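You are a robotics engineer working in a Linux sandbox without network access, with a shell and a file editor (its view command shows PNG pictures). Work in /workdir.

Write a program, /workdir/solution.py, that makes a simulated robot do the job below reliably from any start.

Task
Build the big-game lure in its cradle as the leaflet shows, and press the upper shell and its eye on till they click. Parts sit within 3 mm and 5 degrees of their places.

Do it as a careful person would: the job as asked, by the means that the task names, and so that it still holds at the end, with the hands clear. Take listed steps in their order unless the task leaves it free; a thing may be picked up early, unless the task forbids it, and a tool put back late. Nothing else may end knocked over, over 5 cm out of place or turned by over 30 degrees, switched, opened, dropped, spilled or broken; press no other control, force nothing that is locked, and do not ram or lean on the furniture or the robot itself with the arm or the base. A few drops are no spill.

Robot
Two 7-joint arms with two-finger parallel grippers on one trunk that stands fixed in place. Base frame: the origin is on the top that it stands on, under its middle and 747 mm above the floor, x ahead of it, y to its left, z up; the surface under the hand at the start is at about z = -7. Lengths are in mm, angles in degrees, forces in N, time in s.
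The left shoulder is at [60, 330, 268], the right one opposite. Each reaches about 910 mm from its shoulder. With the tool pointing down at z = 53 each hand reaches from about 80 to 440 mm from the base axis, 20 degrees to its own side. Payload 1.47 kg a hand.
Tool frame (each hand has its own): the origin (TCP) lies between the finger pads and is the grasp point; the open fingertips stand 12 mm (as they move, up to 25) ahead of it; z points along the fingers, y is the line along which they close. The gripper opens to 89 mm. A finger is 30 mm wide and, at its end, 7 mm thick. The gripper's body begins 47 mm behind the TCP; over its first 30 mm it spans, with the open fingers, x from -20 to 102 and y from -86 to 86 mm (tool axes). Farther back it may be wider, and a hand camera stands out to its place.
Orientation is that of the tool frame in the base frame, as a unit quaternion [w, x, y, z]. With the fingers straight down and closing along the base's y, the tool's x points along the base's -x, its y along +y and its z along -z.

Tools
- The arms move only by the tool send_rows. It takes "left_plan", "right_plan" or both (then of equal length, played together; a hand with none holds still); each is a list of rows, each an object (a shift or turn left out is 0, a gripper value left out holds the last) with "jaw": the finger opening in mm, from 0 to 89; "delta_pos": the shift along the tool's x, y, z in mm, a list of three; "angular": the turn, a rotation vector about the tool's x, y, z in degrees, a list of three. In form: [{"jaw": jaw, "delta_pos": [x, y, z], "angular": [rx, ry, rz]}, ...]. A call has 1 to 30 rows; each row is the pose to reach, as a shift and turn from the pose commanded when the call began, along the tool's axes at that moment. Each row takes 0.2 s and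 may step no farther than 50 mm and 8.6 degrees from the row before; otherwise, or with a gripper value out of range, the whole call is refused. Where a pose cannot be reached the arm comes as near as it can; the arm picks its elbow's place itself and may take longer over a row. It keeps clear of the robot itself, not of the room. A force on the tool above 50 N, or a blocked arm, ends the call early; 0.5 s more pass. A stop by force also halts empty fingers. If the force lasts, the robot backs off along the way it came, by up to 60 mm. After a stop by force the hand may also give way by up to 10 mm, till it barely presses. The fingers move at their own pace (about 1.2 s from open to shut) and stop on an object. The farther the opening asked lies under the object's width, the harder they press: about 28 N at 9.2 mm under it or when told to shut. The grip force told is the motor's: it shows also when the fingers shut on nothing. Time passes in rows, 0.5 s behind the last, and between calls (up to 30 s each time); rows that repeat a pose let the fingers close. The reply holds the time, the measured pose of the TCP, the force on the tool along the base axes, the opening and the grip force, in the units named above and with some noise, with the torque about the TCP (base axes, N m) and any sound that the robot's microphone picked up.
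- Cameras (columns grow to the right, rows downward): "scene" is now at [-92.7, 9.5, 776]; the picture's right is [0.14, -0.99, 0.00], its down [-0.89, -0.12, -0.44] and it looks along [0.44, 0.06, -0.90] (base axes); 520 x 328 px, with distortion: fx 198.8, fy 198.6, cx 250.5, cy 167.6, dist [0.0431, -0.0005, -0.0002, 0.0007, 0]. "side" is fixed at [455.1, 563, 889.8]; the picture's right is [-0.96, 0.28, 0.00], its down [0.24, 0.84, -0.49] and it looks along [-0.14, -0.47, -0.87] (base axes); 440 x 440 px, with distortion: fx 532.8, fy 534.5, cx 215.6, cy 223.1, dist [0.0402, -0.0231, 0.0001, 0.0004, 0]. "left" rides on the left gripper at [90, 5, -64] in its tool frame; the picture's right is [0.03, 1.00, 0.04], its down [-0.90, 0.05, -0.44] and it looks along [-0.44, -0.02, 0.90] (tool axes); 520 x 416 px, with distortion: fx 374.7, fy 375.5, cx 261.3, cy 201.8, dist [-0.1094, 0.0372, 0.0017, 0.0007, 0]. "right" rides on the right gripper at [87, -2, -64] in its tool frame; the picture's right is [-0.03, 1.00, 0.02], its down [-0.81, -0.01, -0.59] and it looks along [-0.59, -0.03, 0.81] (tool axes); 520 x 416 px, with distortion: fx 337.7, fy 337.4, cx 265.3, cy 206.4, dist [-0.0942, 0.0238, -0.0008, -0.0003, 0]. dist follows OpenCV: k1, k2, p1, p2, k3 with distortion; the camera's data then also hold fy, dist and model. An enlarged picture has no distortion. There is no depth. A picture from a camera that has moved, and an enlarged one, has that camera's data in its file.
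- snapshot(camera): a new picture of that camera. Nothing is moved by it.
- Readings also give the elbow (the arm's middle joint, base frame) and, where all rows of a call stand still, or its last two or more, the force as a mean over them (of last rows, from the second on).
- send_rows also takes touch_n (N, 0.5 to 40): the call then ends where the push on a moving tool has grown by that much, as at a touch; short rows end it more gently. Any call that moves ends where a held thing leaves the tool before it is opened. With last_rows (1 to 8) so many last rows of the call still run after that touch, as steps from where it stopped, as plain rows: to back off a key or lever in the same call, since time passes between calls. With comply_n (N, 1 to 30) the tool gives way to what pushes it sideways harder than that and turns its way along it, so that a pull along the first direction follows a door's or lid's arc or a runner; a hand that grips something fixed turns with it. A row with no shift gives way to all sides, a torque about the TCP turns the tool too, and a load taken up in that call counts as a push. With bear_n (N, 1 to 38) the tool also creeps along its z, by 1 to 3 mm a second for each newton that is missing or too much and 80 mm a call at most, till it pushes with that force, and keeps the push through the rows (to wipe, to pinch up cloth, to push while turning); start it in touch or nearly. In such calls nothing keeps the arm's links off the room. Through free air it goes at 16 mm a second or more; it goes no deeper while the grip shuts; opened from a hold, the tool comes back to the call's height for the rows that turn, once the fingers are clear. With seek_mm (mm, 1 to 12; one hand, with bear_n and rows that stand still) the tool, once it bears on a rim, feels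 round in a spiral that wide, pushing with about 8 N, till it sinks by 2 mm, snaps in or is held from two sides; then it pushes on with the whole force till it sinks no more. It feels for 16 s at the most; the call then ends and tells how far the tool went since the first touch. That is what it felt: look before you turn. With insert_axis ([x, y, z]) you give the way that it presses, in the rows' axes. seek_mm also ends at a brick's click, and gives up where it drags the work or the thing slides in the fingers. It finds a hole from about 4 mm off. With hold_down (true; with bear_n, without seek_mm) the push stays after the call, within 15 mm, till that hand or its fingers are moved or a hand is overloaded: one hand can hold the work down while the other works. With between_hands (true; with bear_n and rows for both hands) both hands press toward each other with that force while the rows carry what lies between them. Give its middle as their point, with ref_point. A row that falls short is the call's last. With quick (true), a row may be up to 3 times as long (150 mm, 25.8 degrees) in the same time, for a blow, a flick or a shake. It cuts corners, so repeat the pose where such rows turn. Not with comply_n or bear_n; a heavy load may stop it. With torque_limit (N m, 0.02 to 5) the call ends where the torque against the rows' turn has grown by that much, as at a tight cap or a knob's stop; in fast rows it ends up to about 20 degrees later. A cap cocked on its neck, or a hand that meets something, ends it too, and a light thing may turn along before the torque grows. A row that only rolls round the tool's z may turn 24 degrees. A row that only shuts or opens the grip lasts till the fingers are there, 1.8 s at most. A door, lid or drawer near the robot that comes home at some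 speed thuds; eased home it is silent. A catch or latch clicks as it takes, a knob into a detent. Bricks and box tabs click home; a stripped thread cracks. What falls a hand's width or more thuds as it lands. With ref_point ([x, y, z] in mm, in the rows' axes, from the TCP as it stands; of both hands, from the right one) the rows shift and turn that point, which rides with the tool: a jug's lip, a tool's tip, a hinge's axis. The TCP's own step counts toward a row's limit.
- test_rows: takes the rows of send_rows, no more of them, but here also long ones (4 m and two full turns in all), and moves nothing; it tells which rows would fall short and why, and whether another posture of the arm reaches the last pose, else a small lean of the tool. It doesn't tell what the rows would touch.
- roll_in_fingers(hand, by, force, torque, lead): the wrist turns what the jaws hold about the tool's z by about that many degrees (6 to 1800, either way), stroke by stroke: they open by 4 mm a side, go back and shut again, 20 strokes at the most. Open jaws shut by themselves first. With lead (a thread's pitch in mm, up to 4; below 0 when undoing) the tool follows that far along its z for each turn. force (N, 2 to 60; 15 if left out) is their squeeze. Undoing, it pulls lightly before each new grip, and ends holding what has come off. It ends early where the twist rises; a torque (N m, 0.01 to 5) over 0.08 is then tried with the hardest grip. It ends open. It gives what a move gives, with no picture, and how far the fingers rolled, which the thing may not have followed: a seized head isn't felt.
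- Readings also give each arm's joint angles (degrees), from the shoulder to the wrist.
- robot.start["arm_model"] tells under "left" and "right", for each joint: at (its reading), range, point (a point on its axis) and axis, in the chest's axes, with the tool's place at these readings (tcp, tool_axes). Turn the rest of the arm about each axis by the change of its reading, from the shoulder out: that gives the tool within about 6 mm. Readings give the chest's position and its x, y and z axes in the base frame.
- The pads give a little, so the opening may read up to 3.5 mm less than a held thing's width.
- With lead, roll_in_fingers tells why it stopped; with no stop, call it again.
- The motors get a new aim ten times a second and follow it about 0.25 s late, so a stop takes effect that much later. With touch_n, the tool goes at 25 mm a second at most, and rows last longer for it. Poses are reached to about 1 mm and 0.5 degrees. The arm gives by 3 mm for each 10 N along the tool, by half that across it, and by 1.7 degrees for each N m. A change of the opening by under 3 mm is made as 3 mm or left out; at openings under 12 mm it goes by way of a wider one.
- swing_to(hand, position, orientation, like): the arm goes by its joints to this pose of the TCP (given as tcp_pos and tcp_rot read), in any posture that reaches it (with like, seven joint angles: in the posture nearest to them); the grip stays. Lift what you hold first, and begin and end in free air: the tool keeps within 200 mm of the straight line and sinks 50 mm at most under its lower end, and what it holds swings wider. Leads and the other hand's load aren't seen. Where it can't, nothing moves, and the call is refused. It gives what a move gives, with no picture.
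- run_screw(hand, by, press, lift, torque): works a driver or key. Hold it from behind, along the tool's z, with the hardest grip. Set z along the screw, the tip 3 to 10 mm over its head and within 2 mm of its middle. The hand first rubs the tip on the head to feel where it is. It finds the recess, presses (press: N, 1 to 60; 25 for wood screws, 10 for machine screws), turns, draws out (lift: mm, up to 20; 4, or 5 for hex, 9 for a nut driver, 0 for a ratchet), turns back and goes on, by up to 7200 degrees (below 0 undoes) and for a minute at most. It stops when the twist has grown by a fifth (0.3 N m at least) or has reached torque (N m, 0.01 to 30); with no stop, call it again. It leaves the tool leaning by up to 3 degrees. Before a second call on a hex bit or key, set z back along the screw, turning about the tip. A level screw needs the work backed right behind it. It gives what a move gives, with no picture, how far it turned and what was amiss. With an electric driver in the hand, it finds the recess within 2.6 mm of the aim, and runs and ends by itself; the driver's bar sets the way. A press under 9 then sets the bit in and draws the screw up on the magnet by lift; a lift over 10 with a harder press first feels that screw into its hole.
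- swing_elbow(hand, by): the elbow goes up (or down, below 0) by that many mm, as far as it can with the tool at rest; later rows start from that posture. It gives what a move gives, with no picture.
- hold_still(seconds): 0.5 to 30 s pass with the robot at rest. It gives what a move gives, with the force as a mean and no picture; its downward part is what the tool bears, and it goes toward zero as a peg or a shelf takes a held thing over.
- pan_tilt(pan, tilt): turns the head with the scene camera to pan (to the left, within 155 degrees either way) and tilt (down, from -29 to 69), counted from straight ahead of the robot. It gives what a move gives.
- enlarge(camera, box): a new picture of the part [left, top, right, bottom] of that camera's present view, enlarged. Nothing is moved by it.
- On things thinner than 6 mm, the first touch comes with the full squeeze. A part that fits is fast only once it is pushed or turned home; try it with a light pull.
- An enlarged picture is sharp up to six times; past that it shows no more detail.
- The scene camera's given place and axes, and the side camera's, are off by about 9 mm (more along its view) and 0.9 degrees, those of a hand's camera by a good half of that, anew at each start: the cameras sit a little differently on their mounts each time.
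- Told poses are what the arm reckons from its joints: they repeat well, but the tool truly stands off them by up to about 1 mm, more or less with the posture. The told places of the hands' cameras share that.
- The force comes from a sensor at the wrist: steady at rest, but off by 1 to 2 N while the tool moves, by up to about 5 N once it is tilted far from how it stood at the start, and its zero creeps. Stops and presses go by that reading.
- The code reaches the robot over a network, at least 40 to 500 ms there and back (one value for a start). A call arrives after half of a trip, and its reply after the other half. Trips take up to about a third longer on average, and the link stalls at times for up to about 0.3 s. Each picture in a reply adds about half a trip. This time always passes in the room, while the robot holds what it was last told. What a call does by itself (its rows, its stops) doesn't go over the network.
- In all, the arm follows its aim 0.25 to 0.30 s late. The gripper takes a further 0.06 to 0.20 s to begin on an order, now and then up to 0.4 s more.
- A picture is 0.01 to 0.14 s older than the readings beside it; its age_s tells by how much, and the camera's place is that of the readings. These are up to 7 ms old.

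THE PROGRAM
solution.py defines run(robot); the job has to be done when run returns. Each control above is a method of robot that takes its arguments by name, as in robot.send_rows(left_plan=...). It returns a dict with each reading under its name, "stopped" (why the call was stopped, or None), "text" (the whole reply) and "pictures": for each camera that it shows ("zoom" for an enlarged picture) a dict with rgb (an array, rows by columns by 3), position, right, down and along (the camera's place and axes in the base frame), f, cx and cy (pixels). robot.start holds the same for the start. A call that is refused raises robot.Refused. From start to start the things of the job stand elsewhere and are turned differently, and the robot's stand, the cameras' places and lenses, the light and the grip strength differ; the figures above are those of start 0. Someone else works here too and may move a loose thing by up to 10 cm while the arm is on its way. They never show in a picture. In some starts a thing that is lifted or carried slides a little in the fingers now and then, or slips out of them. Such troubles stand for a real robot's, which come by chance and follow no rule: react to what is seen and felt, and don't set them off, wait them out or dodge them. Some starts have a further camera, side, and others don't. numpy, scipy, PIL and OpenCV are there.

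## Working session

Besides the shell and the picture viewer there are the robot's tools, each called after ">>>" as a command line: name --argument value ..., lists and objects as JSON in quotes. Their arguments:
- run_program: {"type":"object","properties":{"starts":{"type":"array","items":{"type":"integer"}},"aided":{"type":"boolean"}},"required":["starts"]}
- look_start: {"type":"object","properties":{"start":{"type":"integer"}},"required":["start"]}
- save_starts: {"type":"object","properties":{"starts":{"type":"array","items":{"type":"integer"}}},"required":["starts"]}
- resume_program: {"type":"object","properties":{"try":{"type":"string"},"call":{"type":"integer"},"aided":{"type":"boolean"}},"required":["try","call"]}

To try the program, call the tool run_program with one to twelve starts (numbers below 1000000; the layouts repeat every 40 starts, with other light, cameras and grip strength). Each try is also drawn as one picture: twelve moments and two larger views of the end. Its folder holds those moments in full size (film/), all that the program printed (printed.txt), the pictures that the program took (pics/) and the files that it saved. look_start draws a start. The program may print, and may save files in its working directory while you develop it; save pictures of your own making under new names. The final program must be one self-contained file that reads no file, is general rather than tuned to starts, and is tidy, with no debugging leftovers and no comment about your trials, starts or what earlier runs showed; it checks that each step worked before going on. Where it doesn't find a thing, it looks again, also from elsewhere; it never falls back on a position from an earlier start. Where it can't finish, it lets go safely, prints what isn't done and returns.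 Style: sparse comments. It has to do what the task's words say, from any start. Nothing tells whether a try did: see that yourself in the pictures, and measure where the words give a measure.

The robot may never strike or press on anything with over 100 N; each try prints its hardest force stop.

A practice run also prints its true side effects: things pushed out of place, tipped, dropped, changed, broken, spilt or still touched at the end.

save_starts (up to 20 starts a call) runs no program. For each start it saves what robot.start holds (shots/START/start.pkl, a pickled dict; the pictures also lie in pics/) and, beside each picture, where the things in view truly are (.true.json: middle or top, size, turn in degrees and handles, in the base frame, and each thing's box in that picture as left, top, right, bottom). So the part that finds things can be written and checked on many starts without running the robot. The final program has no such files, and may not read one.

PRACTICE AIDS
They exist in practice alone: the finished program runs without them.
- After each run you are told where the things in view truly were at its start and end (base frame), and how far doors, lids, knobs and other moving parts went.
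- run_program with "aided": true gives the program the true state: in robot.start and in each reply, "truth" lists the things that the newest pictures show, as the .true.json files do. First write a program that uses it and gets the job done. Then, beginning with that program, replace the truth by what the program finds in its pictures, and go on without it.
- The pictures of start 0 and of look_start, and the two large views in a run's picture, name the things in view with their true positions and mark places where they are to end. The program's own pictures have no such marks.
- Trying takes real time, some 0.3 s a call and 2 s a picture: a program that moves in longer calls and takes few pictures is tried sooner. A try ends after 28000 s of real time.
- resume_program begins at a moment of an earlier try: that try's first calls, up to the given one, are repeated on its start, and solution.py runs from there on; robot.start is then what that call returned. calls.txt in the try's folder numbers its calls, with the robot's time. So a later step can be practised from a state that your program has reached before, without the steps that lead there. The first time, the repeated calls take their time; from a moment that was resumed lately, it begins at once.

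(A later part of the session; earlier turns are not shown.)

```bash
cd /workdir && cat build.sh && wc -l src/*.py && cat src/a_geo.py
```

```text
#!/bin/bash
cd /workdir; cat src/a_geo.py src/b_vision.py src/c_arm.py src/d_*.py "$@" > solution.py; python3 -c "import ast;ast.parse(open('solution.py').read())"
  307 src/a_geo.py
  380 src/b_vision.py
  162 src/c_arm.py
   66 src/d_1room.py
   67 src/d_2grips.py
  526 src/d_3job.py
   31 src/dev.py
   26 src/e1.py
   57 src/e2.py
   26 src/e3.py
   64 src/x0.py
 1712 total
"""Builds the big-game lure in its cradle. Lengths in mm, angles in degrees, poses as 4x4 matrices."""
from collections import namedtuple
from itertools import islice, product

import cv2
import numpy as np
from scipy.interpolate import CubicSpline
from scipy.spatial import ConvexHull
from scipy.spatial.transform import Rotation

UP = np.array([0.0, 0.0, 1.0])
NOTHING = np.zeros((0, 3))


# ---------------------------------------------------------------- poses

def shift(x=0.0, y=0.0, z=0.0):
    pose = np.eye(4)
    pose[:3, 3] = x, y, z
    return pose


def turn(x=0.0, y=0.0, z=0.0):
    pose = np.eye(4)
    pose[:3, :3] = cv2.Rodrigues(np.radians([x, y, z]))[0]
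    return pose


def inv(pose):
    return np.linalg.inv(pose)


def apply(pose, points):
    return np.asarray(points, float) @ pose[:3, :3].T + pose[:3, 3]


def norm(v):
    return np.linalg.norm(v, axis=-1)


def unit(v):
    return v / (norm(v)[..., None] + 1e-12)


def wrap(angle):
    return (angle + 180) % 360 - 180


def heading(v):
    return np.degrees(np.arctan2(v[..., 1], v[..., 0]))


def angle_between(a, b):
    return np.degrees(np.arccos(np.clip((unit(a) * unit(b)).sum(-1), -1, 1)))


def rotvec(pose):
    return Rotation.from_matrix(pose[:3, :3]).as_rotvec(degrees=True)


def nudged(pose, twist, pivot):
    """The pose turned by twist[3:] about the pivot and shifted by twist[:3]."""
    return shift(*(pivot + twist[:3])) @ turn(*twist[3:]) @ shift(*-pivot) @ pose


def facing_down(yaw, lean=0.0):
    """Tool orientation with the camera on the side of yaw; a positive lean raises the camera."""
    return turn(z=yaw) @ turn(x=180) @ turn(y=lean)


# ---------------------------------------------------------------- shapes, at nominal size

SHELL_HEIGHT = 17.0
SHELL_FLOOR = -13.6
CRADLE_HEIGHT = 20.0
BOARD_HEIGHT = 9.0
STUD = (80.0, 3.0)
# x, half width and wall thickness along the lure's outline
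OUTLINE = [(105, 0, 3.1), (103.7, 4.85, 3.0), (98.9, 10.1, 2.85), (89.5, 15.8, 2.85), (73.9, 21.55, 3.0),
           (53.2, 25.97, 3.15), (28.6, 27.75, 3.15), (-1, 27.15, 3.1), (-35.4, 23.8, 2.85),
           (-69.9, 17.86, 2.45), (-91.5, 13.3, 2.45), (-100.7, 9.7, 2.85), (-104.1, 5.3, 3.2), (-105, 0, 3.2)]
# height and inset of a shell's wall
DOME = [(0, 0), (6, 0.03), (10, 0.34), (13, 0.96), (15, 2.6), (16.4, 4.2), (17, 6.4)]
# radius, length, chamfer
CYLINDERS = {"weight": (6.5, 26.0, 1.0), "rattle": (8.0, 26.0, 1.2), "hanger": (5.5, 23.5, 1.0)}
# kind, x, y and yaw of the sockets, in the leaflet's order
SOCKETS = [("weight", -50, -7, 0), ("weight", -26, -10.5, 0), ("weight", -2, -12.5, 0),
           ("rattle", 14, 12.5, 0), ("rattle", 44, 10, 0),
           ("hanger", 91, 0, 0), ("hanger", 28, -13.8, -90), ("hanger", -91, 0, 180)]
LIP_SLOT = shift(70.06, -13.15) @ turn(z=-50.2)
ROUND = ("weight", "rattle", "eye")
BRIGHT, DARK = 1, -1


def circle(radius, x=0.0, y=0.0, z=0.0, count=48):
    a = np.linspace(0, 2 * np.pi, count + 1)
    return np.c_[x + radius * np.cos(a), y + radius * np.sin(a), np.full(count + 1, float(z))]


def lathe(profile, x=0.0, y=0.0, count=48):
    return np.concatenate([circle(radius, x, y, z, count)[1:] for radius, z in profile])


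def grid(xs, ys, zs):
    return np.array(list(product(xs, ys, zs)), float)


def polyline(corners, pieces=4):
    corners = np.array(corners, float)
    at = np.linspace(0, len(corners) - 1, pieces * (len(corners) - 1) + 1)
    return np.column_stack([np.interp(at, range(len(corners)), column) for column in corners.T])


def mark(line, half_width=0.0, tone=0, normal=UP):
    """Rows of point, tangent, surface normal (zero for a wire), half width (zero for an edge) and tone."""
    rows = np.zeros((len(line) - 1, 11))
    rows[:, :3], rows[:, 3:6] = (line[1:] + line[:-1]) / 2, unit(line[1:] - line[:-1])
    rows[:, 6:9], rows[:, 9], rows[:, 10] = normal, half_width, tone
    return rows


def ring_mark(radius, x, y, z, count=24, **style):
    return mark(circle(radius / np.cos(np.pi / count), x, y, z, count), **style)


def outline(inset=0.0, z=0.0, count=160):
    """The lure's closed outline and the wall's thickness along it."""
    half = np.array(OUTLINE, float)
    knots = np.r_[half, half[-2::-1] * [1, -1, 1]]
    along = np.r_[0, np.cumsum(norm(np.diff(knots[:, :2], axis=0)))]
    curve = CubicSpline(along, knots, bc_type="periodic")(np.linspace(0, along[-1], count + 1))
    return np.c_[curve[:, :2] * [1 - inset / 100, 1 - inset / 28], np.full(count + 1, float(z))], curve[:, 2]


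class Solid:
    """A convex body."""

    def __init__(self, corners):
        self.corners = corners
        self.planes = np.unique(ConvexHull(corners).equations.round(5), axis=0)

    def blocks(self, eye, points, grow):
        """Whether the body, grown a little, lies between the eye and each point."""
        rate = (points - eye) @ self.planes[:, :3].T + 1e-9
        crossing = (grow - self.planes[:, :3] @ eye - self.planes[:, 3]) / rate
        return np.where(rate < 0, crossing, 0).max(1) < np.where(rate > 0, crossing, 1).min(1)

    def drape(self, line):
        top = self.planes[self.planes[:, 2] > 0.05]
        return np.c_[line, (-(line @ top[:, :2].T + top[:, 3]) / top[:, 2]).min(1)]

    def cloud(self, step):
        spans = [np.linspace(a, b, int((b - a) / step) + 2) for a, b in zip(self.corners.min(0), self.corners.max(0))]
        points = grid(*spans)
        return np.r_[points[(points @ self.planes[:, :3].T + self.planes[:, 3]).max(1) < 0.3], self.corners[::3]]


class Shape:
    """What a part looks like: the outlines of its convex solids and the marks on it."""

    def __init__(self, scale, solids, marks, hollow=False):
        self.solids = [Solid(scale * corners) for corners in solids]
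        self.marks = np.concatenate(marks)
        self.marks[:, [0, 1, 2, 9]] *= scale
        self.hollow = hollow
        points = np.concatenate([solid.corners for solid in self.solids])
        self.centre = (points.min(0) + points.max(0)) / 2
        points = np.r_[points, self.marks[:, :3]]
        self.radius = norm(points - self.centre).max()
        self.step = 3.0 if self.radius > 60 else 1.2
        self.cloud = np.concatenate([solid.cloud(self.step + 2) for solid in self.solids] + [self.marks[::2, :3]])

    def outline_marks(self, solid, pixels, eye):
        hull = solid.corners[cv2.convexHull(pixels.astype(np.float32), returnPoints=False).ravel()]
        sides = np.roll(hull, -1, axis=0) - hull
        along = np.r_[0, np.cumsum(norm(np.cross(sides, unit(hull - eye))))]
        at = np.interp(np.arange(0.1, along[-1], self.step), along, range(len(along)))
        side = at.astype(int)
        rows = np.zeros((len(at), 11))
        rows[:, :3], rows[:, 3:6] = hull[side] + (at - side)[:, None] * sides[side], unit(sides[side])
        for other in self.solids:
            if other is not solid:
                rows = rows[~other.blocks(eye, 2 * rows[:, :3] - eye, -0.05)]
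        return rows

    def seen_marks(self, pose, view):
        """The marks and outlines that show in the view, in the part's frame."""
        eye = apply(inv(pose), view.eye)
        rows = self.marks.copy()
        sight = unit(eye - rows[:, :3])
        wire = norm(rows[:, 6:9]) == 0
        rows[wire, 6:9] = sight[wire]
        rows = rows[(rows[:, 6:9] * sight).sum(1) > 0.15]
        if not self.hollow:
            for solid in self.solids:
                rows = rows[~solid.blocks(eye, rows[:, :3], -0.1)]
            rows = np.concatenate([rows] + [self.outline_marks(solid, view.project(apply(pose, solid.corners)), eye)
                                            for solid in self.solids])
        return rows


def cradle_shape(scale):
    spots = [(x, side * y) for x, y in ((99.7, 15.3), (-102.6, 14.35)) for side in (-1, 1)]
    pegs = [lathe([(4, 0), (4, 7.3), (1.8, 11.3)], x, y, 24) for x, y in spots]
    return Shape(scale, pegs, [mark(outline(-1.95)[0], 0.7, DARK), ring_mark(6, *STUD, 0)])


def lower_shape(scale):
    edge, wall = outline()
    middle = edge + np.cross(UP, unit(np.gradient(edge, axis=0))) * wall[:, None] / 2
    marks = [mark(middle, (wall[1:] + wall[:-1]) / 4, BRIGHT)]
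    for kind, x, y, _ in SOCKETS:
        top = -5.4 if kind == "hanger" else -3.4
        marks.append(ring_mark(CYLINDERS[kind][0] + 1.25, x, y, top, half_width=0.78, tone=BRIGHT))
    for rib in ([(-4, 2.78, -3), (4, 2.78, -3)], [(-4, -2.78, -3), (4, -2.78, -3)], [(-13, -3, -3), (-13, 3, -3)]):
        marks.append(mark(apply(LIP_SLOT, polyline(rib)), 0.82, BRIGHT))
    marks += [ring_mark(1.2, x, y, 8.15, 6) for x, y in ((-71, 2), (69, 8))]
    return Shape(scale, [np.concatenate([outline(inset, -z, 60)[0] for z, inset in DOME])], marks, hollow=True)


def upper_shape(scale):
    dome = Solid(np.concatenate([outline(inset, z, 120)[0] for z, inset in DOME]))
    lines = [([(56.73, 16.8), (53.54, 2.86), (56.72, -11.23), (62, -18.6)], 0.6),
             ([(60.86, -6.75), (63.1, -14.68), (67, -18.2)], 1.25), ([(88.07, -5.47), (96.63, -3.77)], 0.6)]
    for k in range(-6, 6):
        stripe = np.array([(-0.2, 6.88 if k % 2 else 4.06), (-3.11, 13.53), (1.39, 20.68)]) + [9.59 * k, 0]
        lines.append((stripe if k > -4 else stripe[:2], 1.2))
    marks = [mark(dome.drape(polyline(line)), half_width, DARK) for line, half_width in lines]
    return Shape(scale, [dome.corners], marks + [ring_mark(2.05, *STUD, 20.9, 12)])


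def cylinder_shape(scale, kind):
    radius, length, chamfer = CYLINDERS[kind]
    face = radius - chamfer
    marks = [ring_mark(face, 0, 0, length), ring_mark(face, 0, 0, 0, normal=-UP),
             ring_mark(radius, 0, 0, length - chamfer), ring_mark(radius, 0, 0, chamfer, normal=-UP)]
    if kind == "hanger":
        marks += [ring_mark(4.15, 20.6, 0, length / 2, half_width=0.9, normal=0),
                  mark(polyline([(6, 0, length / 2), (15, 0, length / 2)], 10), 0.9, normal=0)]
    return Shape(scale, [lathe([(face, 0), (radius, chamfer), (radius, length - chamfer), (face, length)])], marks)


def lip_shape(scale):
    profile = [(24.6, 13.6), (27.4, 16.7), (43.45, 16.7), (50.9, 10.6), (52.8, 0)]
    blade = np.concatenate([grid([x], (-1.38, 1.38), (-z, z)) for x, z in profile])
    neck = grid((0, 25.5), (-1.38, 1.38), (-13.6, 13.6))
    marks = []
    for side in (-1, 1):
        marks.append(ring_mark(2.65, 0, 0, 13.6 * side, 16, normal=side * UP)[2:-2])
        for y in (-1.38, 1.38):
            for start, end, z in ((3, 24, 13.6 * side), (28, 43, 16.7 * side)):
                marks.append(mark(polyline([(start, y, z), (end, y, z)], 8), normal=side * UP))
    return Shape(scale, [blade, neck, lathe([(2.65, -13.6), (2.65, 13.6)], count=24)], marks)


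def eye_shape(scale):
    body = lathe([(7.2, 0), (7.2, 3.95), (6.9, 5.65), (5.6, 7.0), (3.95, 7.4)])
    return Shape(scale, [body], [ring_mark(3.95, 0, 0, 7.4)])


def make_shapes(scale):
    shapes = {kind: cylinder_shape(scale, kind) for kind in CYLINDERS}
    shapes.update({"cradle": cradle_shape(scale), "lower shell": lower_shape(scale),
                   "upper shell": upper_shape(scale), "lip": lip_shape(scale), "eye": eye_shape(scale)})
    return shapes


def tip_reach(opening):
    """How far the fingertips stand ahead of the TCP."""
    return np.sqrt(55 ** 2 - (opening / 2 - 9) ** 2) - 30


def finger_boxes(opening):
    """Spans in x, y and z of the fingers, in the tool frame."""
    tip, pad = tip_reach(opening), opening / 2
    boxes = []
    for side in (-1, 1):
        boxes += [[(-15.5, 15.5), sorted((side * pad, side * (pad + 7))), (tip - 42, tip)],
                  [(-9, 9), sorted((side * pad, side * (pad + 13))), (tip - 42, tip - 8)],
                  [(-15.5, 15.5), sorted((side * (pad + 2), side * (pad + 42))), (-60, tip - 40)]]
    return boxes


def hand_boxes(opening):
    body = [[(-38, 38), (-58, 58), (-150, -45)], [(-62, -30), (-18, 18), (-116, -72)],
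            [(30, 114), (-24, 24), (-125, -56)], [(-60, 60), (-60, 60), (-300, -150)]]
    return np.array(finger_boxes(opening) + body, float)



HAND_CORNERS = np.concatenate([grid(*box) for box in [*hand_boxes(89), *finger_boxes(18)]])


def tool_yaw(pose):
    return heading(pose[:3, 1]) + 90


def lowest(pose, load=NOTHING):
    return apply(pose, np.r_[HAND_CORNERS, load])[:, 2].min()


def hand_gap(pose, opening, points):
    """How far the hand at this pose stays from the points."""
    local = apply(inv(pose), points)
    local = local[(np.abs(local - [26, 0, -132]) < [98, max(70, opening / 2 + 52), 168]).all(1), None]
    boxes = hand_boxes(opening)
    return np.maximum(boxes[..., 0] - local, local - boxes[..., 1]).max(2).min(initial=10.0)
```

```bash
cd /workdir && cat src/b_vision.py
```

```text
# ---------------------------------------------------------------- pictures

def camera_pose(picture):
    pose = shift(*picture["position"])
    pose[:3, :3] = Rotation.from_matrix(np.c_[picture["right"], picture["down"], picture["along"]]).as_matrix()
    return pose


class View:
    """Enlarged pictures from one camera pose, joined into one pinhole picture."""

    def __init__(self, pictures, mount_error=np.eye(4), balance=1.0):
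        self.told = camera_pose(pictures[-1])
        self.correct(mount_error)
        self.f = float(np.mean([p["f"] for p in pictures]))
        spans = np.array([(np.array([(0, 0), p["rgb"].shape[1::-1]]) - [p["cx"], p["cy"]]) * self.f / p["f"]
                          for p in pictures])
        self.centre = -spans[:, 0].min(0)
        self.size = np.round(spans[:, 1].max(0) + self.centre).astype(int)
        total = np.zeros((self.size[1], self.size[0], 4), np.float32)
        for picture, span in zip(pictures, spans):
            tile = np.dstack([picture["rgb"], np.ones(picture["rgb"].shape[:2])]).astype(np.float32)
            warp = np.c_[np.eye(2) * self.f / picture["f"], span[0] + self.centre]
            tile = cv2.warpAffine(tile, warp, tuple(self.size))
            shared = (tile[..., 3] > 0.99) & (total[..., 3] > 0.99)
            if shared.sum() > 100:
                before = total[shared][:, :3].sum(1) / total[shared][:, 3]
                tile[..., :3] *= np.median((before + 1) / (tile[shared][:, :3].sum(1) + 1))
            total += tile
        self.rgb = cv2.GaussianBlur(total[..., :3] / np.maximum(total[..., 3:], 0.01), (0, 0), 0.8)
        self.rgb *= balance * np.clip(180 / (np.percentile(self.rgb[::4, ::4].max(2), 88) + 1), 0.8, 2)
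        self.blockers = []

    def correct(self, mount_error):
        self.pose = self.told @ mount_error
        self.eye = self.pose[:3, 3]

    def project(self, points):
        local = (points - self.eye) @ self.pose[:3, :3]
        return local[..., :2] / np.maximum(local[..., 2:], 1) * self.f + self.centre

    def rays(self, pixels):
        flat = (np.asarray(pixels, float) - self.centre) / self.f
        return flat @ self.pose[:3, :2].T + self.pose[:3, 2]

    def on_level(self, rays, z):
        return self.eye + rays * (z - self.eye[2]) / np.minimum(rays[..., 2:], -1e-3)

    def pixel_size(self, point):
        return max((point - self.eye) @ self.pose[:3, 2], 1) / self.f

    def sample(self, pixels, blur=0.0):
        rgb = cv2.GaussianBlur(self.rgb, (0, 0), blur) if blur > 0.5 else self.rgb
        return cv2.remap(rgb, pixels.astype(np.float32), None, cv2.INTER_CUBIC, borderMode=cv2.BORDER_REPLICATE)

    def colours(self, points):
        return self.sample(self.project(points[None]))[0]

    def frames(self, points):
        pixels = self.project(points)
        return ((pixels > 5) & (pixels < self.size - 6)).all(-1)

    def shows(self, points, blockers=(), grow=0.4):
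        free = self.frames(points)
        for solid, pose in [*self.blockers, *blockers]:
            back = inv(pose)
            free &= ~solid.blocks(apply(back, self.eye), apply(back, points), grow)
        return free

    def plan(self, centre, radius, pixel):
        """The picture laid on the level of centre, indexed by x and y, and the point of each cell."""
        steps = np.arange(-int(radius / pixel), int(radius / pixel) + 1) * pixel
        points = centre + np.stack(np.meshgrid(steps, steps, [0.0], indexing="ij"), -1)[:, :, 0]
        return self.sample(self.project(points), 0.45 * pixel / self.pixel_size(centre)), points


def match(shape, poses, view, radius, pixel, keep=1, blockers=()):
    """Slides each pose level by up to radius to where its edges agree best with the view; keeps the best unlike ones."""
    centre = apply(poses[0], shape.centre)
    half = int((1.15 * shape.radius + 12) / pixel)
    flat, points = view.plan(centre, radius + half * pixel, pixel)
    flat = cv2.GaussianBlur(flat, (0, 0), 0.6)
    gx, gy = np.gradient(flat, axis=(0, 1))
    xx, yy, xy = (cv2.GaussianBlur(v.sum(2), (0, 0), 0.6) for v in (gx * gx, gy * gy, gx * gy))
    floor = 25 + 0.5 * cv2.GaussianBlur(xx + yy, (0, 0), 2.5)
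    field = np.dstack([xx - yy, 2 * xy]) / (xx + yy + floor)[..., None]
    field[~view.frames(points)] = 0
    field -= cv2.GaussianBlur(field, (0, 0), 5)
    found = []
    for pose in poses:
        rows = shape.seen_marks(pose, view)
        if radius < 25:
            rows = rows[view.shows(apply(pose, rows[:, :3]), blockers)]
        if len(rows) < 10:
            continue
        spots, ahead = (view.on_level(apply(pose, rows[:, :3] + d * rows[:, 3:6]) - view.eye, centre[2]) for d in (0, 0.1))
        normals = np.cross(UP, unit(ahead - spots))
        doubled = np.radians(2 * heading(normals))
        template = np.zeros((2 * half + 1, 2 * half + 1, 2), np.float32)
        for side in (-1, 1):
            cells = np.round((spots + side * rows[:, 9:10] * normals - centre) / pixel).astype(int)
            cells = np.clip(cells + half, 0, 2 * half)
            np.add.at(template, (cells[:, 0], cells[:, 1]), np.c_[np.cos(doubled), np.sin(doubled)])
        scores = cv2.matchTemplate(field, template, cv2.TM_CCORR) / (2 * len(rows))
        i, j = np.unravel_index(scores.argmax(), scores.shape)
        found.append((scores[i, j], shift(*(points[i + half, j + half] - centre)) @ pose))
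    kept = []
    for _, pose in sorted(found, key=lambda entry: -entry[0]):
        if len(kept) < keep and all(norm(rotvec(inv(pose) @ other)) > 20 or norm((pose - other)[:3, 3]) > 20
                                    for other in kept):
            kept.append(pose)
    return kept


def trace(shape, pose, view, reach, blockers=()):
    """Looks up to reach beside each visible mark for its picture.

    Gives the marks' points, the normals of the planes of sight in which they were found, and weights."""
    rows = shape.seen_marks(pose, view)
    rows = rows[view.shows(apply(pose, rows[:, :3]), blockers)]
    if not len(rows):
        return np.zeros((0, 3)), np.zeros((0, 3)), np.zeros(0)
    across = unit(np.cross(rows[:, 6:9], rows[:, 3:6])) * rows[:, 9:10]
    pixels, ahead, beside = (view.project(apply(pose, rows[:, :3] + d)) for d in (0, 0.1 * rows[:, 3:6], across))
    tangents = unit(ahead - pixels)
    normals = tangents[:, ::-1] * [1, -1]
    half_widths = np.abs(((beside - pixels) * normals).sum(1))
    half_widths = np.where(rows[:, 9] > 0, np.maximum(half_widths, 1.2), 0)
    span = int(np.clip(reach / view.pixel_size(apply(pose, shape.centre)), 2, 60))
    offsets = np.arange(-span - 1, span + 1.1, 0.5)
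    strength, tones = 1.0, rows[:, 10:]
    for side in (-1, 1):
        line = pixels[:, None] + (offsets + side * half_widths[:, None])[..., None] * normals[:, None]
        colours = sum(view.sample(line + d * tangents[:, None]) for d in (-1.5, 0, 1.5)) / 3
        slope = colours[:, 2:] - colours[:, :-2]
        strength = strength * np.where(tones == 0, norm(slope) / 1.7, np.maximum(-side * tones * slope.mean(2), 0))
    strength, offsets = np.sqrt(strength), offsets[2:-2]
    before, peak, after = strength[:, :-2], strength[:, 1:-1], strength[:, 2:]
    merit = np.sqrt(peak) * ((peak >= before) & (peak > after)) * np.exp(-0.8 * (offsets / span) ** 2)
    best = np.arange(len(rows)), merit.argmax(1)
    fine = 0.25 * (after[best] - before[best]) / (np.abs(2 * peak[best] - before[best] - after[best]) + 1e-6)
    found = pixels + (offsets[best[1]] + np.clip(fine, -0.5, 0.5))[:, None] * normals
    weights = np.clip((peak[best] - 1.0) / 2.5, 0, 1) * (merit[best] > 0)
    return rows[:, :3], unit(np.cross(view.rays(found), view.rays(found + tangents))), weights


def robust_step(jacobian, residuals, weights, widths, sigmas, offset):
    """Gauss-Newton step with a prior; residuals beyond their widths count less and less."""
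    step = np.zeros(len(sigmas))
    for _ in range(4):
        w = weights / (1 + ((residuals + jacobian @ step) / widths) ** 2) ** 2
        step = -np.linalg.solve(jacobian.T @ (jacobian * w[:, None]) + np.diag(sigmas ** -2.0),
                                jacobian.T @ (w * residuals) + offset / sigmas ** 2)
    return step


def fit(shape, pose, views, sigmas, reaches=(1.5, 1.0, 0.6, 0.4), axes=np.eye(3), blockers=()):
    """Draws the pose onto the edges in the views, within sigmas (three shifts, three turns) along the axes.

    Gives the pose as the last view has it, and the share of the marks found in the worst view."""
    sigmas = np.r_[sigmas, np.full(3 * len(views) - 3, 0.25), np.full(3, 1e-3)]
    state = np.zeros(len(sigmas))
    for reach in reaches:
        pivot = apply(pose, shape.centre)
        blocks = []
        for k, view in enumerate(views):
            own = slice(6 + 3 * k, 9 + 3 * k)
            points, planes, weights = trace(shape, shift(*state[own]) @ pose, view, reach, blockers)
            points = apply(pose, points)
            jacobian = np.zeros((len(points), len(state)))
            jacobian[:, :6] = np.c_[planes @ axes, np.radians(np.cross(points - pivot, planes)) @ axes]
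            jacobian[:, own] = planes
            residuals = ((points + state[own] - view.eye) * planes).sum(1)
            blocks.append((jacobian, residuals, weights, np.full(len(points), view.pixel_size(pivot))))
        jacobian, residuals, weights, pixel = map(np.concatenate, zip(*blocks))
        step = robust_step(jacobian, residuals, weights / np.maximum(0.2, pixel) ** 2,
                           np.maximum(0.5 * reach, pixel), sigmas, state)
        state += step
        pose = nudged(pose, np.r_[axes @ step[:3], axes @ step[3:6]], pivot)
    shares = [(weights * np.exp(-((residuals + jacobian @ step) / np.maximum(0.25, pixel)) ** 2)).sum()
              / max(len(weights), 25) for jacobian, residuals, weights, pixel in blocks]
    return pose, min(shares)


def best_fit(shape, poses, views, sigmas, **options):
    fits = [fit(shape, pose, views, sigmas, **options) for pose in poses]
    return max(fits, key=lambda entry: entry[1], default=(None, 0.0))


def solve_mount(shape, sightings, scale_sigma):
    """From (view, pose) sightings of one level part: the camera's error on its mount, the part's pose,
    its size against the shape's, and how far the sightings disagree."""
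    traces = [trace(shape, pose, view, 0.6) for view, pose in sightings]
    traces = [(points, planes @ view.pose[:3, :3], w) for (points, planes, w), (view, _) in zip(traces, sightings)]
    first = sightings[0][1]
    sigmas = np.r_[4, 4, 9, 0.4, 0.4, 0.4, 30, 30, 30, 5, scale_sigma, np.tile([0.3] * 3 + [0.06] * 3, len(traces))]

    def unpack(x):
        pose = shift(*(first[:3, 3] + x[6:9])) @ turn(z=heading(first[:3, 0]) + x[9])
        return shift(*x[:3]) @ turn(*x[3:6]), pose, 1 + x[10], x[11:].reshape(-1, 6)

    def residuals(x):
        error, pose, scale, slacks = unpack(x)
        return np.concatenate([
            (apply(inv(view.told @ error) @ nudged(pose, slack, pose[:3, 3]), scale * points) * planes).sum(1)
            for (view, _), (points, planes, _), slack in zip(sightings, traces, slacks)])

    state = np.zeros(len(sigmas))
    weights = np.concatenate([w for _, _, w in traces]) / 0.3 ** 2
    for width in (100, 20, 2, 0.5, 0.3):
        now = residuals(state)
        jacobian = np.column_stack([(residuals(state + d) - now) / 1e-4 for d in 1e-4 * np.eye(len(state))])
        state += robust_step(jacobian, now, weights, width, sigmas, state)
    error, pose, scale, slacks = unpack(state)
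    return error, pose, scale, norm(slacks[:, :3]).max()



# ---------------------------------------------------------------- finding parts

class Part:
    def __init__(self, kind, shape, pose):
        self.kind, self.shape, self.pose = kind, shape, pose

    @property
    def centre(self):
        return apply(self.pose, self.shape.centre)

    @property
    def lying(self):
        return self.pose[2, 2] < 0.7

    def cloud(self):
        return apply(self.pose, self.shape.cloud)

    def silhouette(self, view):
        mask = np.zeros(view.rgb.shape[:2], np.uint8)
        for solid in self.shape.solids:
            pixels = view.project(apply(self.pose, solid.corners)).clip(-2e4, 2e4).round().astype(np.int32)
            cv2.fillConvexPoly(mask, cv2.convexHull(pixels), 1)
        return mask


def solids_of(parts, hollow_too=False):
    return [(solid, part.pose) for part in parts if hollow_too or not part.shape.hollow for solid in part.shape.solids]


def grown(mask, pixels):
    """The mask widened by so many pixels, or narrowed for a negative number."""
    if pixels < 0:
        return cv2.distanceTransform((mask > 0).astype(np.uint8), cv2.DIST_L2, 3) > -pixels
    return cv2.distanceTransform((mask == 0).astype(np.uint8), cv2.DIST_L2, 3) <= pixels


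def green(rgb):
    return rgb[..., 1] > 1.05 * rgb[..., 0] + 3


def wooden(rgb):
    r, g, b = np.moveaxis(rgb, -1, 0)
    return ~green(rgb) & (g > 0.58 * r) & (g > 65) & (b < 0.88 * g)


def kinds_coloured(colour):
    """The kinds of fitting that may have this colour."""
    r, g, b = colour + 3
    yellow = b < 0.6 * g and 0.4 * r < g < 1.4 * r
    allowed = {"weight": yellow or min(r, g) > 215, "eye": yellow, "lip": b < 0.62 * g and 0.35 * r < g < 0.8 * r,
               "rattle": g < 0.68 * r and g - b < 0.3 * r, "hanger": g < 125 and 0.7 * r < g < 1.5 * r and b > 0.42 * g}
    return [kind for kind in allowed if allowed[kind]]


def rests(kind):
    """The ways in which a part of this kind may lie, each with the yaws worth trying."""
    full, half = range(0, 360, 8), range(0, 180, 10)
    return {"weight": [(np.eye(4), [0]), (turn(x=90), half)], "rattle": [(np.eye(4), [0]), (turn(x=90), half)],
            "hanger": [(np.eye(4), full), (turn(x=90), full)], "eye": [(np.eye(4), [0])],
            "lip": [(np.eye(4), full), (turn(y=-7), full), (turn(x=90), full)]}[kind]


def fitting_at(pixel, kinds, shapes, view, level, known):
    """The fitting that best explains the spot at the pixel, and how well it does."""
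    best, blockers = (None, 0.0), solids_of(known)
    for kind in kinds:
        shape = shapes[kind]
        for rest, yaws in rests(kind):
            rest = rest @ shift(*-shape.centre)
            spot = view.on_level(view.rays(pixel), level - apply(rest, shape.cloud)[:, 2].min() + 8 * (kind == "eye"))
            near = [blocker for blocker in blockers if norm(blocker[1][:3, 3] - spot) < 70]
            poses = [shift(*spot) @ turn(z=yaw) @ rest for yaw in yaws]
            for pose in match(shape, poses, view, 28 if kind == "lip" else 12, 0.7, 3, near):
                pose, share = fit(shape, pose, [view], [5, 5, 4, 2, 2, 5], (2, 1.4, 1, 0.6), blockers=near)
                part = Part(kind, shape, pose)
                body = apply(pose, shape.solids[0].cloud(3))
                seen = view.shows(body, near)
                if seen.mean() > 0.5 and kind in kinds_coloured(np.median(view.colours(body[seen]), axis=0)):
                    share -= 0.1 * part.lying
                    best = max(best, (part, share), key=lambda entry: entry[1])
    return best


def standing_out(flat):
    """How much each cell of a plan in mm differs from the mat or wood around it; long or large things don't count."""
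    ground = cv2.medianBlur(flat.clip(0, 255).astype(np.uint8), 55).astype(np.float32)
    r, g, b = np.moveaxis(np.log((flat.clip(0) + 10) / (ground + 10)), 2, 0)
    contrast = cv2.GaussianBlur(cv2.medianBlur(np.hypot(r - g, 0.7 * (b - g)) + 0.6 * np.abs(g), 5), (0, 0), 3)
    ends = circle(40, 40, 40)[:24, :2].round().astype(int).tolist()
    lines = [cv2.line(np.zeros((81, 81), np.uint8), (x, y), (80 - x, 80 - y), 1) for x, y in ends]
    contrast -= np.max([cv2.morphologyEx(contrast, cv2.MORPH_OPEN, line) for line in lines], axis=0)
    return contrast * ~grown(flat.max(2) < 2, 8) * ~grown(grown(~green(flat) & ~wooden(flat), -20), 34)


def find_fittings(shapes, view, level, known):
    """The fittings in the view, other than the known parts; the surest come first."""
    middle = view.on_level(view.rays(view.size / 2), level + 12)
    flat, points = view.plan(middle, min(300, view.size[0] * view.pixel_size(middle)), 1.0)
    free = view.shows(points[::2, ::2].reshape(-1, 3), grow=4).reshape(points[::2, ::2].shape[:2])
    contrast = standing_out(flat) * free.repeat(2, 0).repeat(2, 1)[:len(flat), :len(flat)]
    pixels = view.project(points)
    columns, rows = np.moveaxis(np.clip(pixels, 0, view.size - 1).astype(int), 2, 0)
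    found, explained = {}, [part for part in known if not part.shape.hollow]
    for _ in range(40):
        while explained:
            contrast *= ~grown(explained.pop().silhouette(view)[rows, columns], 4)
        cell = np.unravel_index(contrast.argmax(), contrast.shape)
        if contrast[cell] < 0.2:
            break
        colours = view.colours(circle(4, *points[cell], 6))
        kinds = sorted({kind for colour in [flat[cell], *colours] for kind in kinds_coloured(colour)})
        part, share = fitting_at(pixels[cell], kinds, shapes, view, level, [*known, *found])
        log(seen=(part, share, contrast[cell], _))
        if share > 0.62 and all(norm(part.centre - other.centre) > 9 for other in [*known, *found]):
            found[part] = share
            explained.append(part)
        contrast *= norm(points - points[cell]) > (5 if explained else 11)
    return sorted(found, key=found.get, reverse=True)


def find_shell(kind, shape, view, level):
    """The shell in the view, also where it leans over the edge of something, and how well it fits."""
    middle = view.on_level(view.rays(view.size / 2), level + SHELL_HEIGHT / 2)
    poses = [shift(*middle) @ turn(z=yaw) @ shift(*-shape.centre) for yaw in np.arange(0, 360, 1.5)]
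    fits = []
    for pose in match(shape, poses, view, 260, 1.8, keep=4):
        for roll in (0, -10, 10, -20, 20):
            leaning = [pose @ turn(z=yaw) @ turn(roll, pitch) for yaw in (-2, 0, 2, 180) for pitch in (-3, 0, 3)]
            fits.append(best_fit(shape, match(shape, leaning, view, 25, 1.2), [view], [10, 10, 10, 8, 8, 3],
                                 reaches=(3, 2, 1.5, 1, 0.7, 0.5)))
    pose, share = max(fits, key=lambda entry: entry[1])
    return Part(kind, shape, pose), share


def relocate(part, views, blockers):
    """The pose of a part that lies about where it was thought to, and how well it fits the views."""
    shape = part.shape
    yaws = np.arange(-2, 3) * (1 if shape.radius > 60 else 4)
    turned = [nudged(part.pose, np.r_[0, 0, 0, 0, 0, yaw], part.centre) for yaw in yaws]
    weight, pull = 0.01 * np.eye(3), 0.01 * part.centre
    for view in views:
        pose, _ = best_fit(shape, match(shape, turned, view, 12, 0.7, 1, blockers), [view], [3, 3, 3, 2, 2, 3],
                           reaches=(2.5, 2, 1.4, 1, 0.6), blockers=blockers)
        if pose is None:
            return part.pose, 0.0
        sight = unit(apply(pose, shape.centre) - view.eye)
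        across = np.eye(3) - np.outer(sight, sight)
        weight, pull = weight + across, pull + across @ view.eye
    pose = shift(*(np.linalg.solve(weight, pull) - apply(pose, shape.centre))) @ pose
    return fit(shape, pose, views, [3, 3, 3, 2, 2, 3], blockers=blockers)


def raised_ground(view, table, parts):
    """Points on the boards and cloths that the view shows."""
    flat, points = view.plan(view.on_level(view.rays(view.size / 2), table + BOARD_HEIGHT), 300, 3.0)
    blockers = [(solid, part.pose) for part in parts for solid in part.shape.solids]
    free = view.shows(points.reshape(-1, 3), blockers, 1.0).reshape(flat.shape[:2])
    boards = grown(grown(wooden(flat) & free, -2.5), 2.1)
    cloths = grown(grown((flat[..., 1] < 0.53 * flat[..., 0]) & free, -8), 5)
    cloths[::2] = cloths[:, ::2] = False
    return np.concatenate([points[boards]] + [points[cloths] + z * UP for z in (20, 40, 60)])
```

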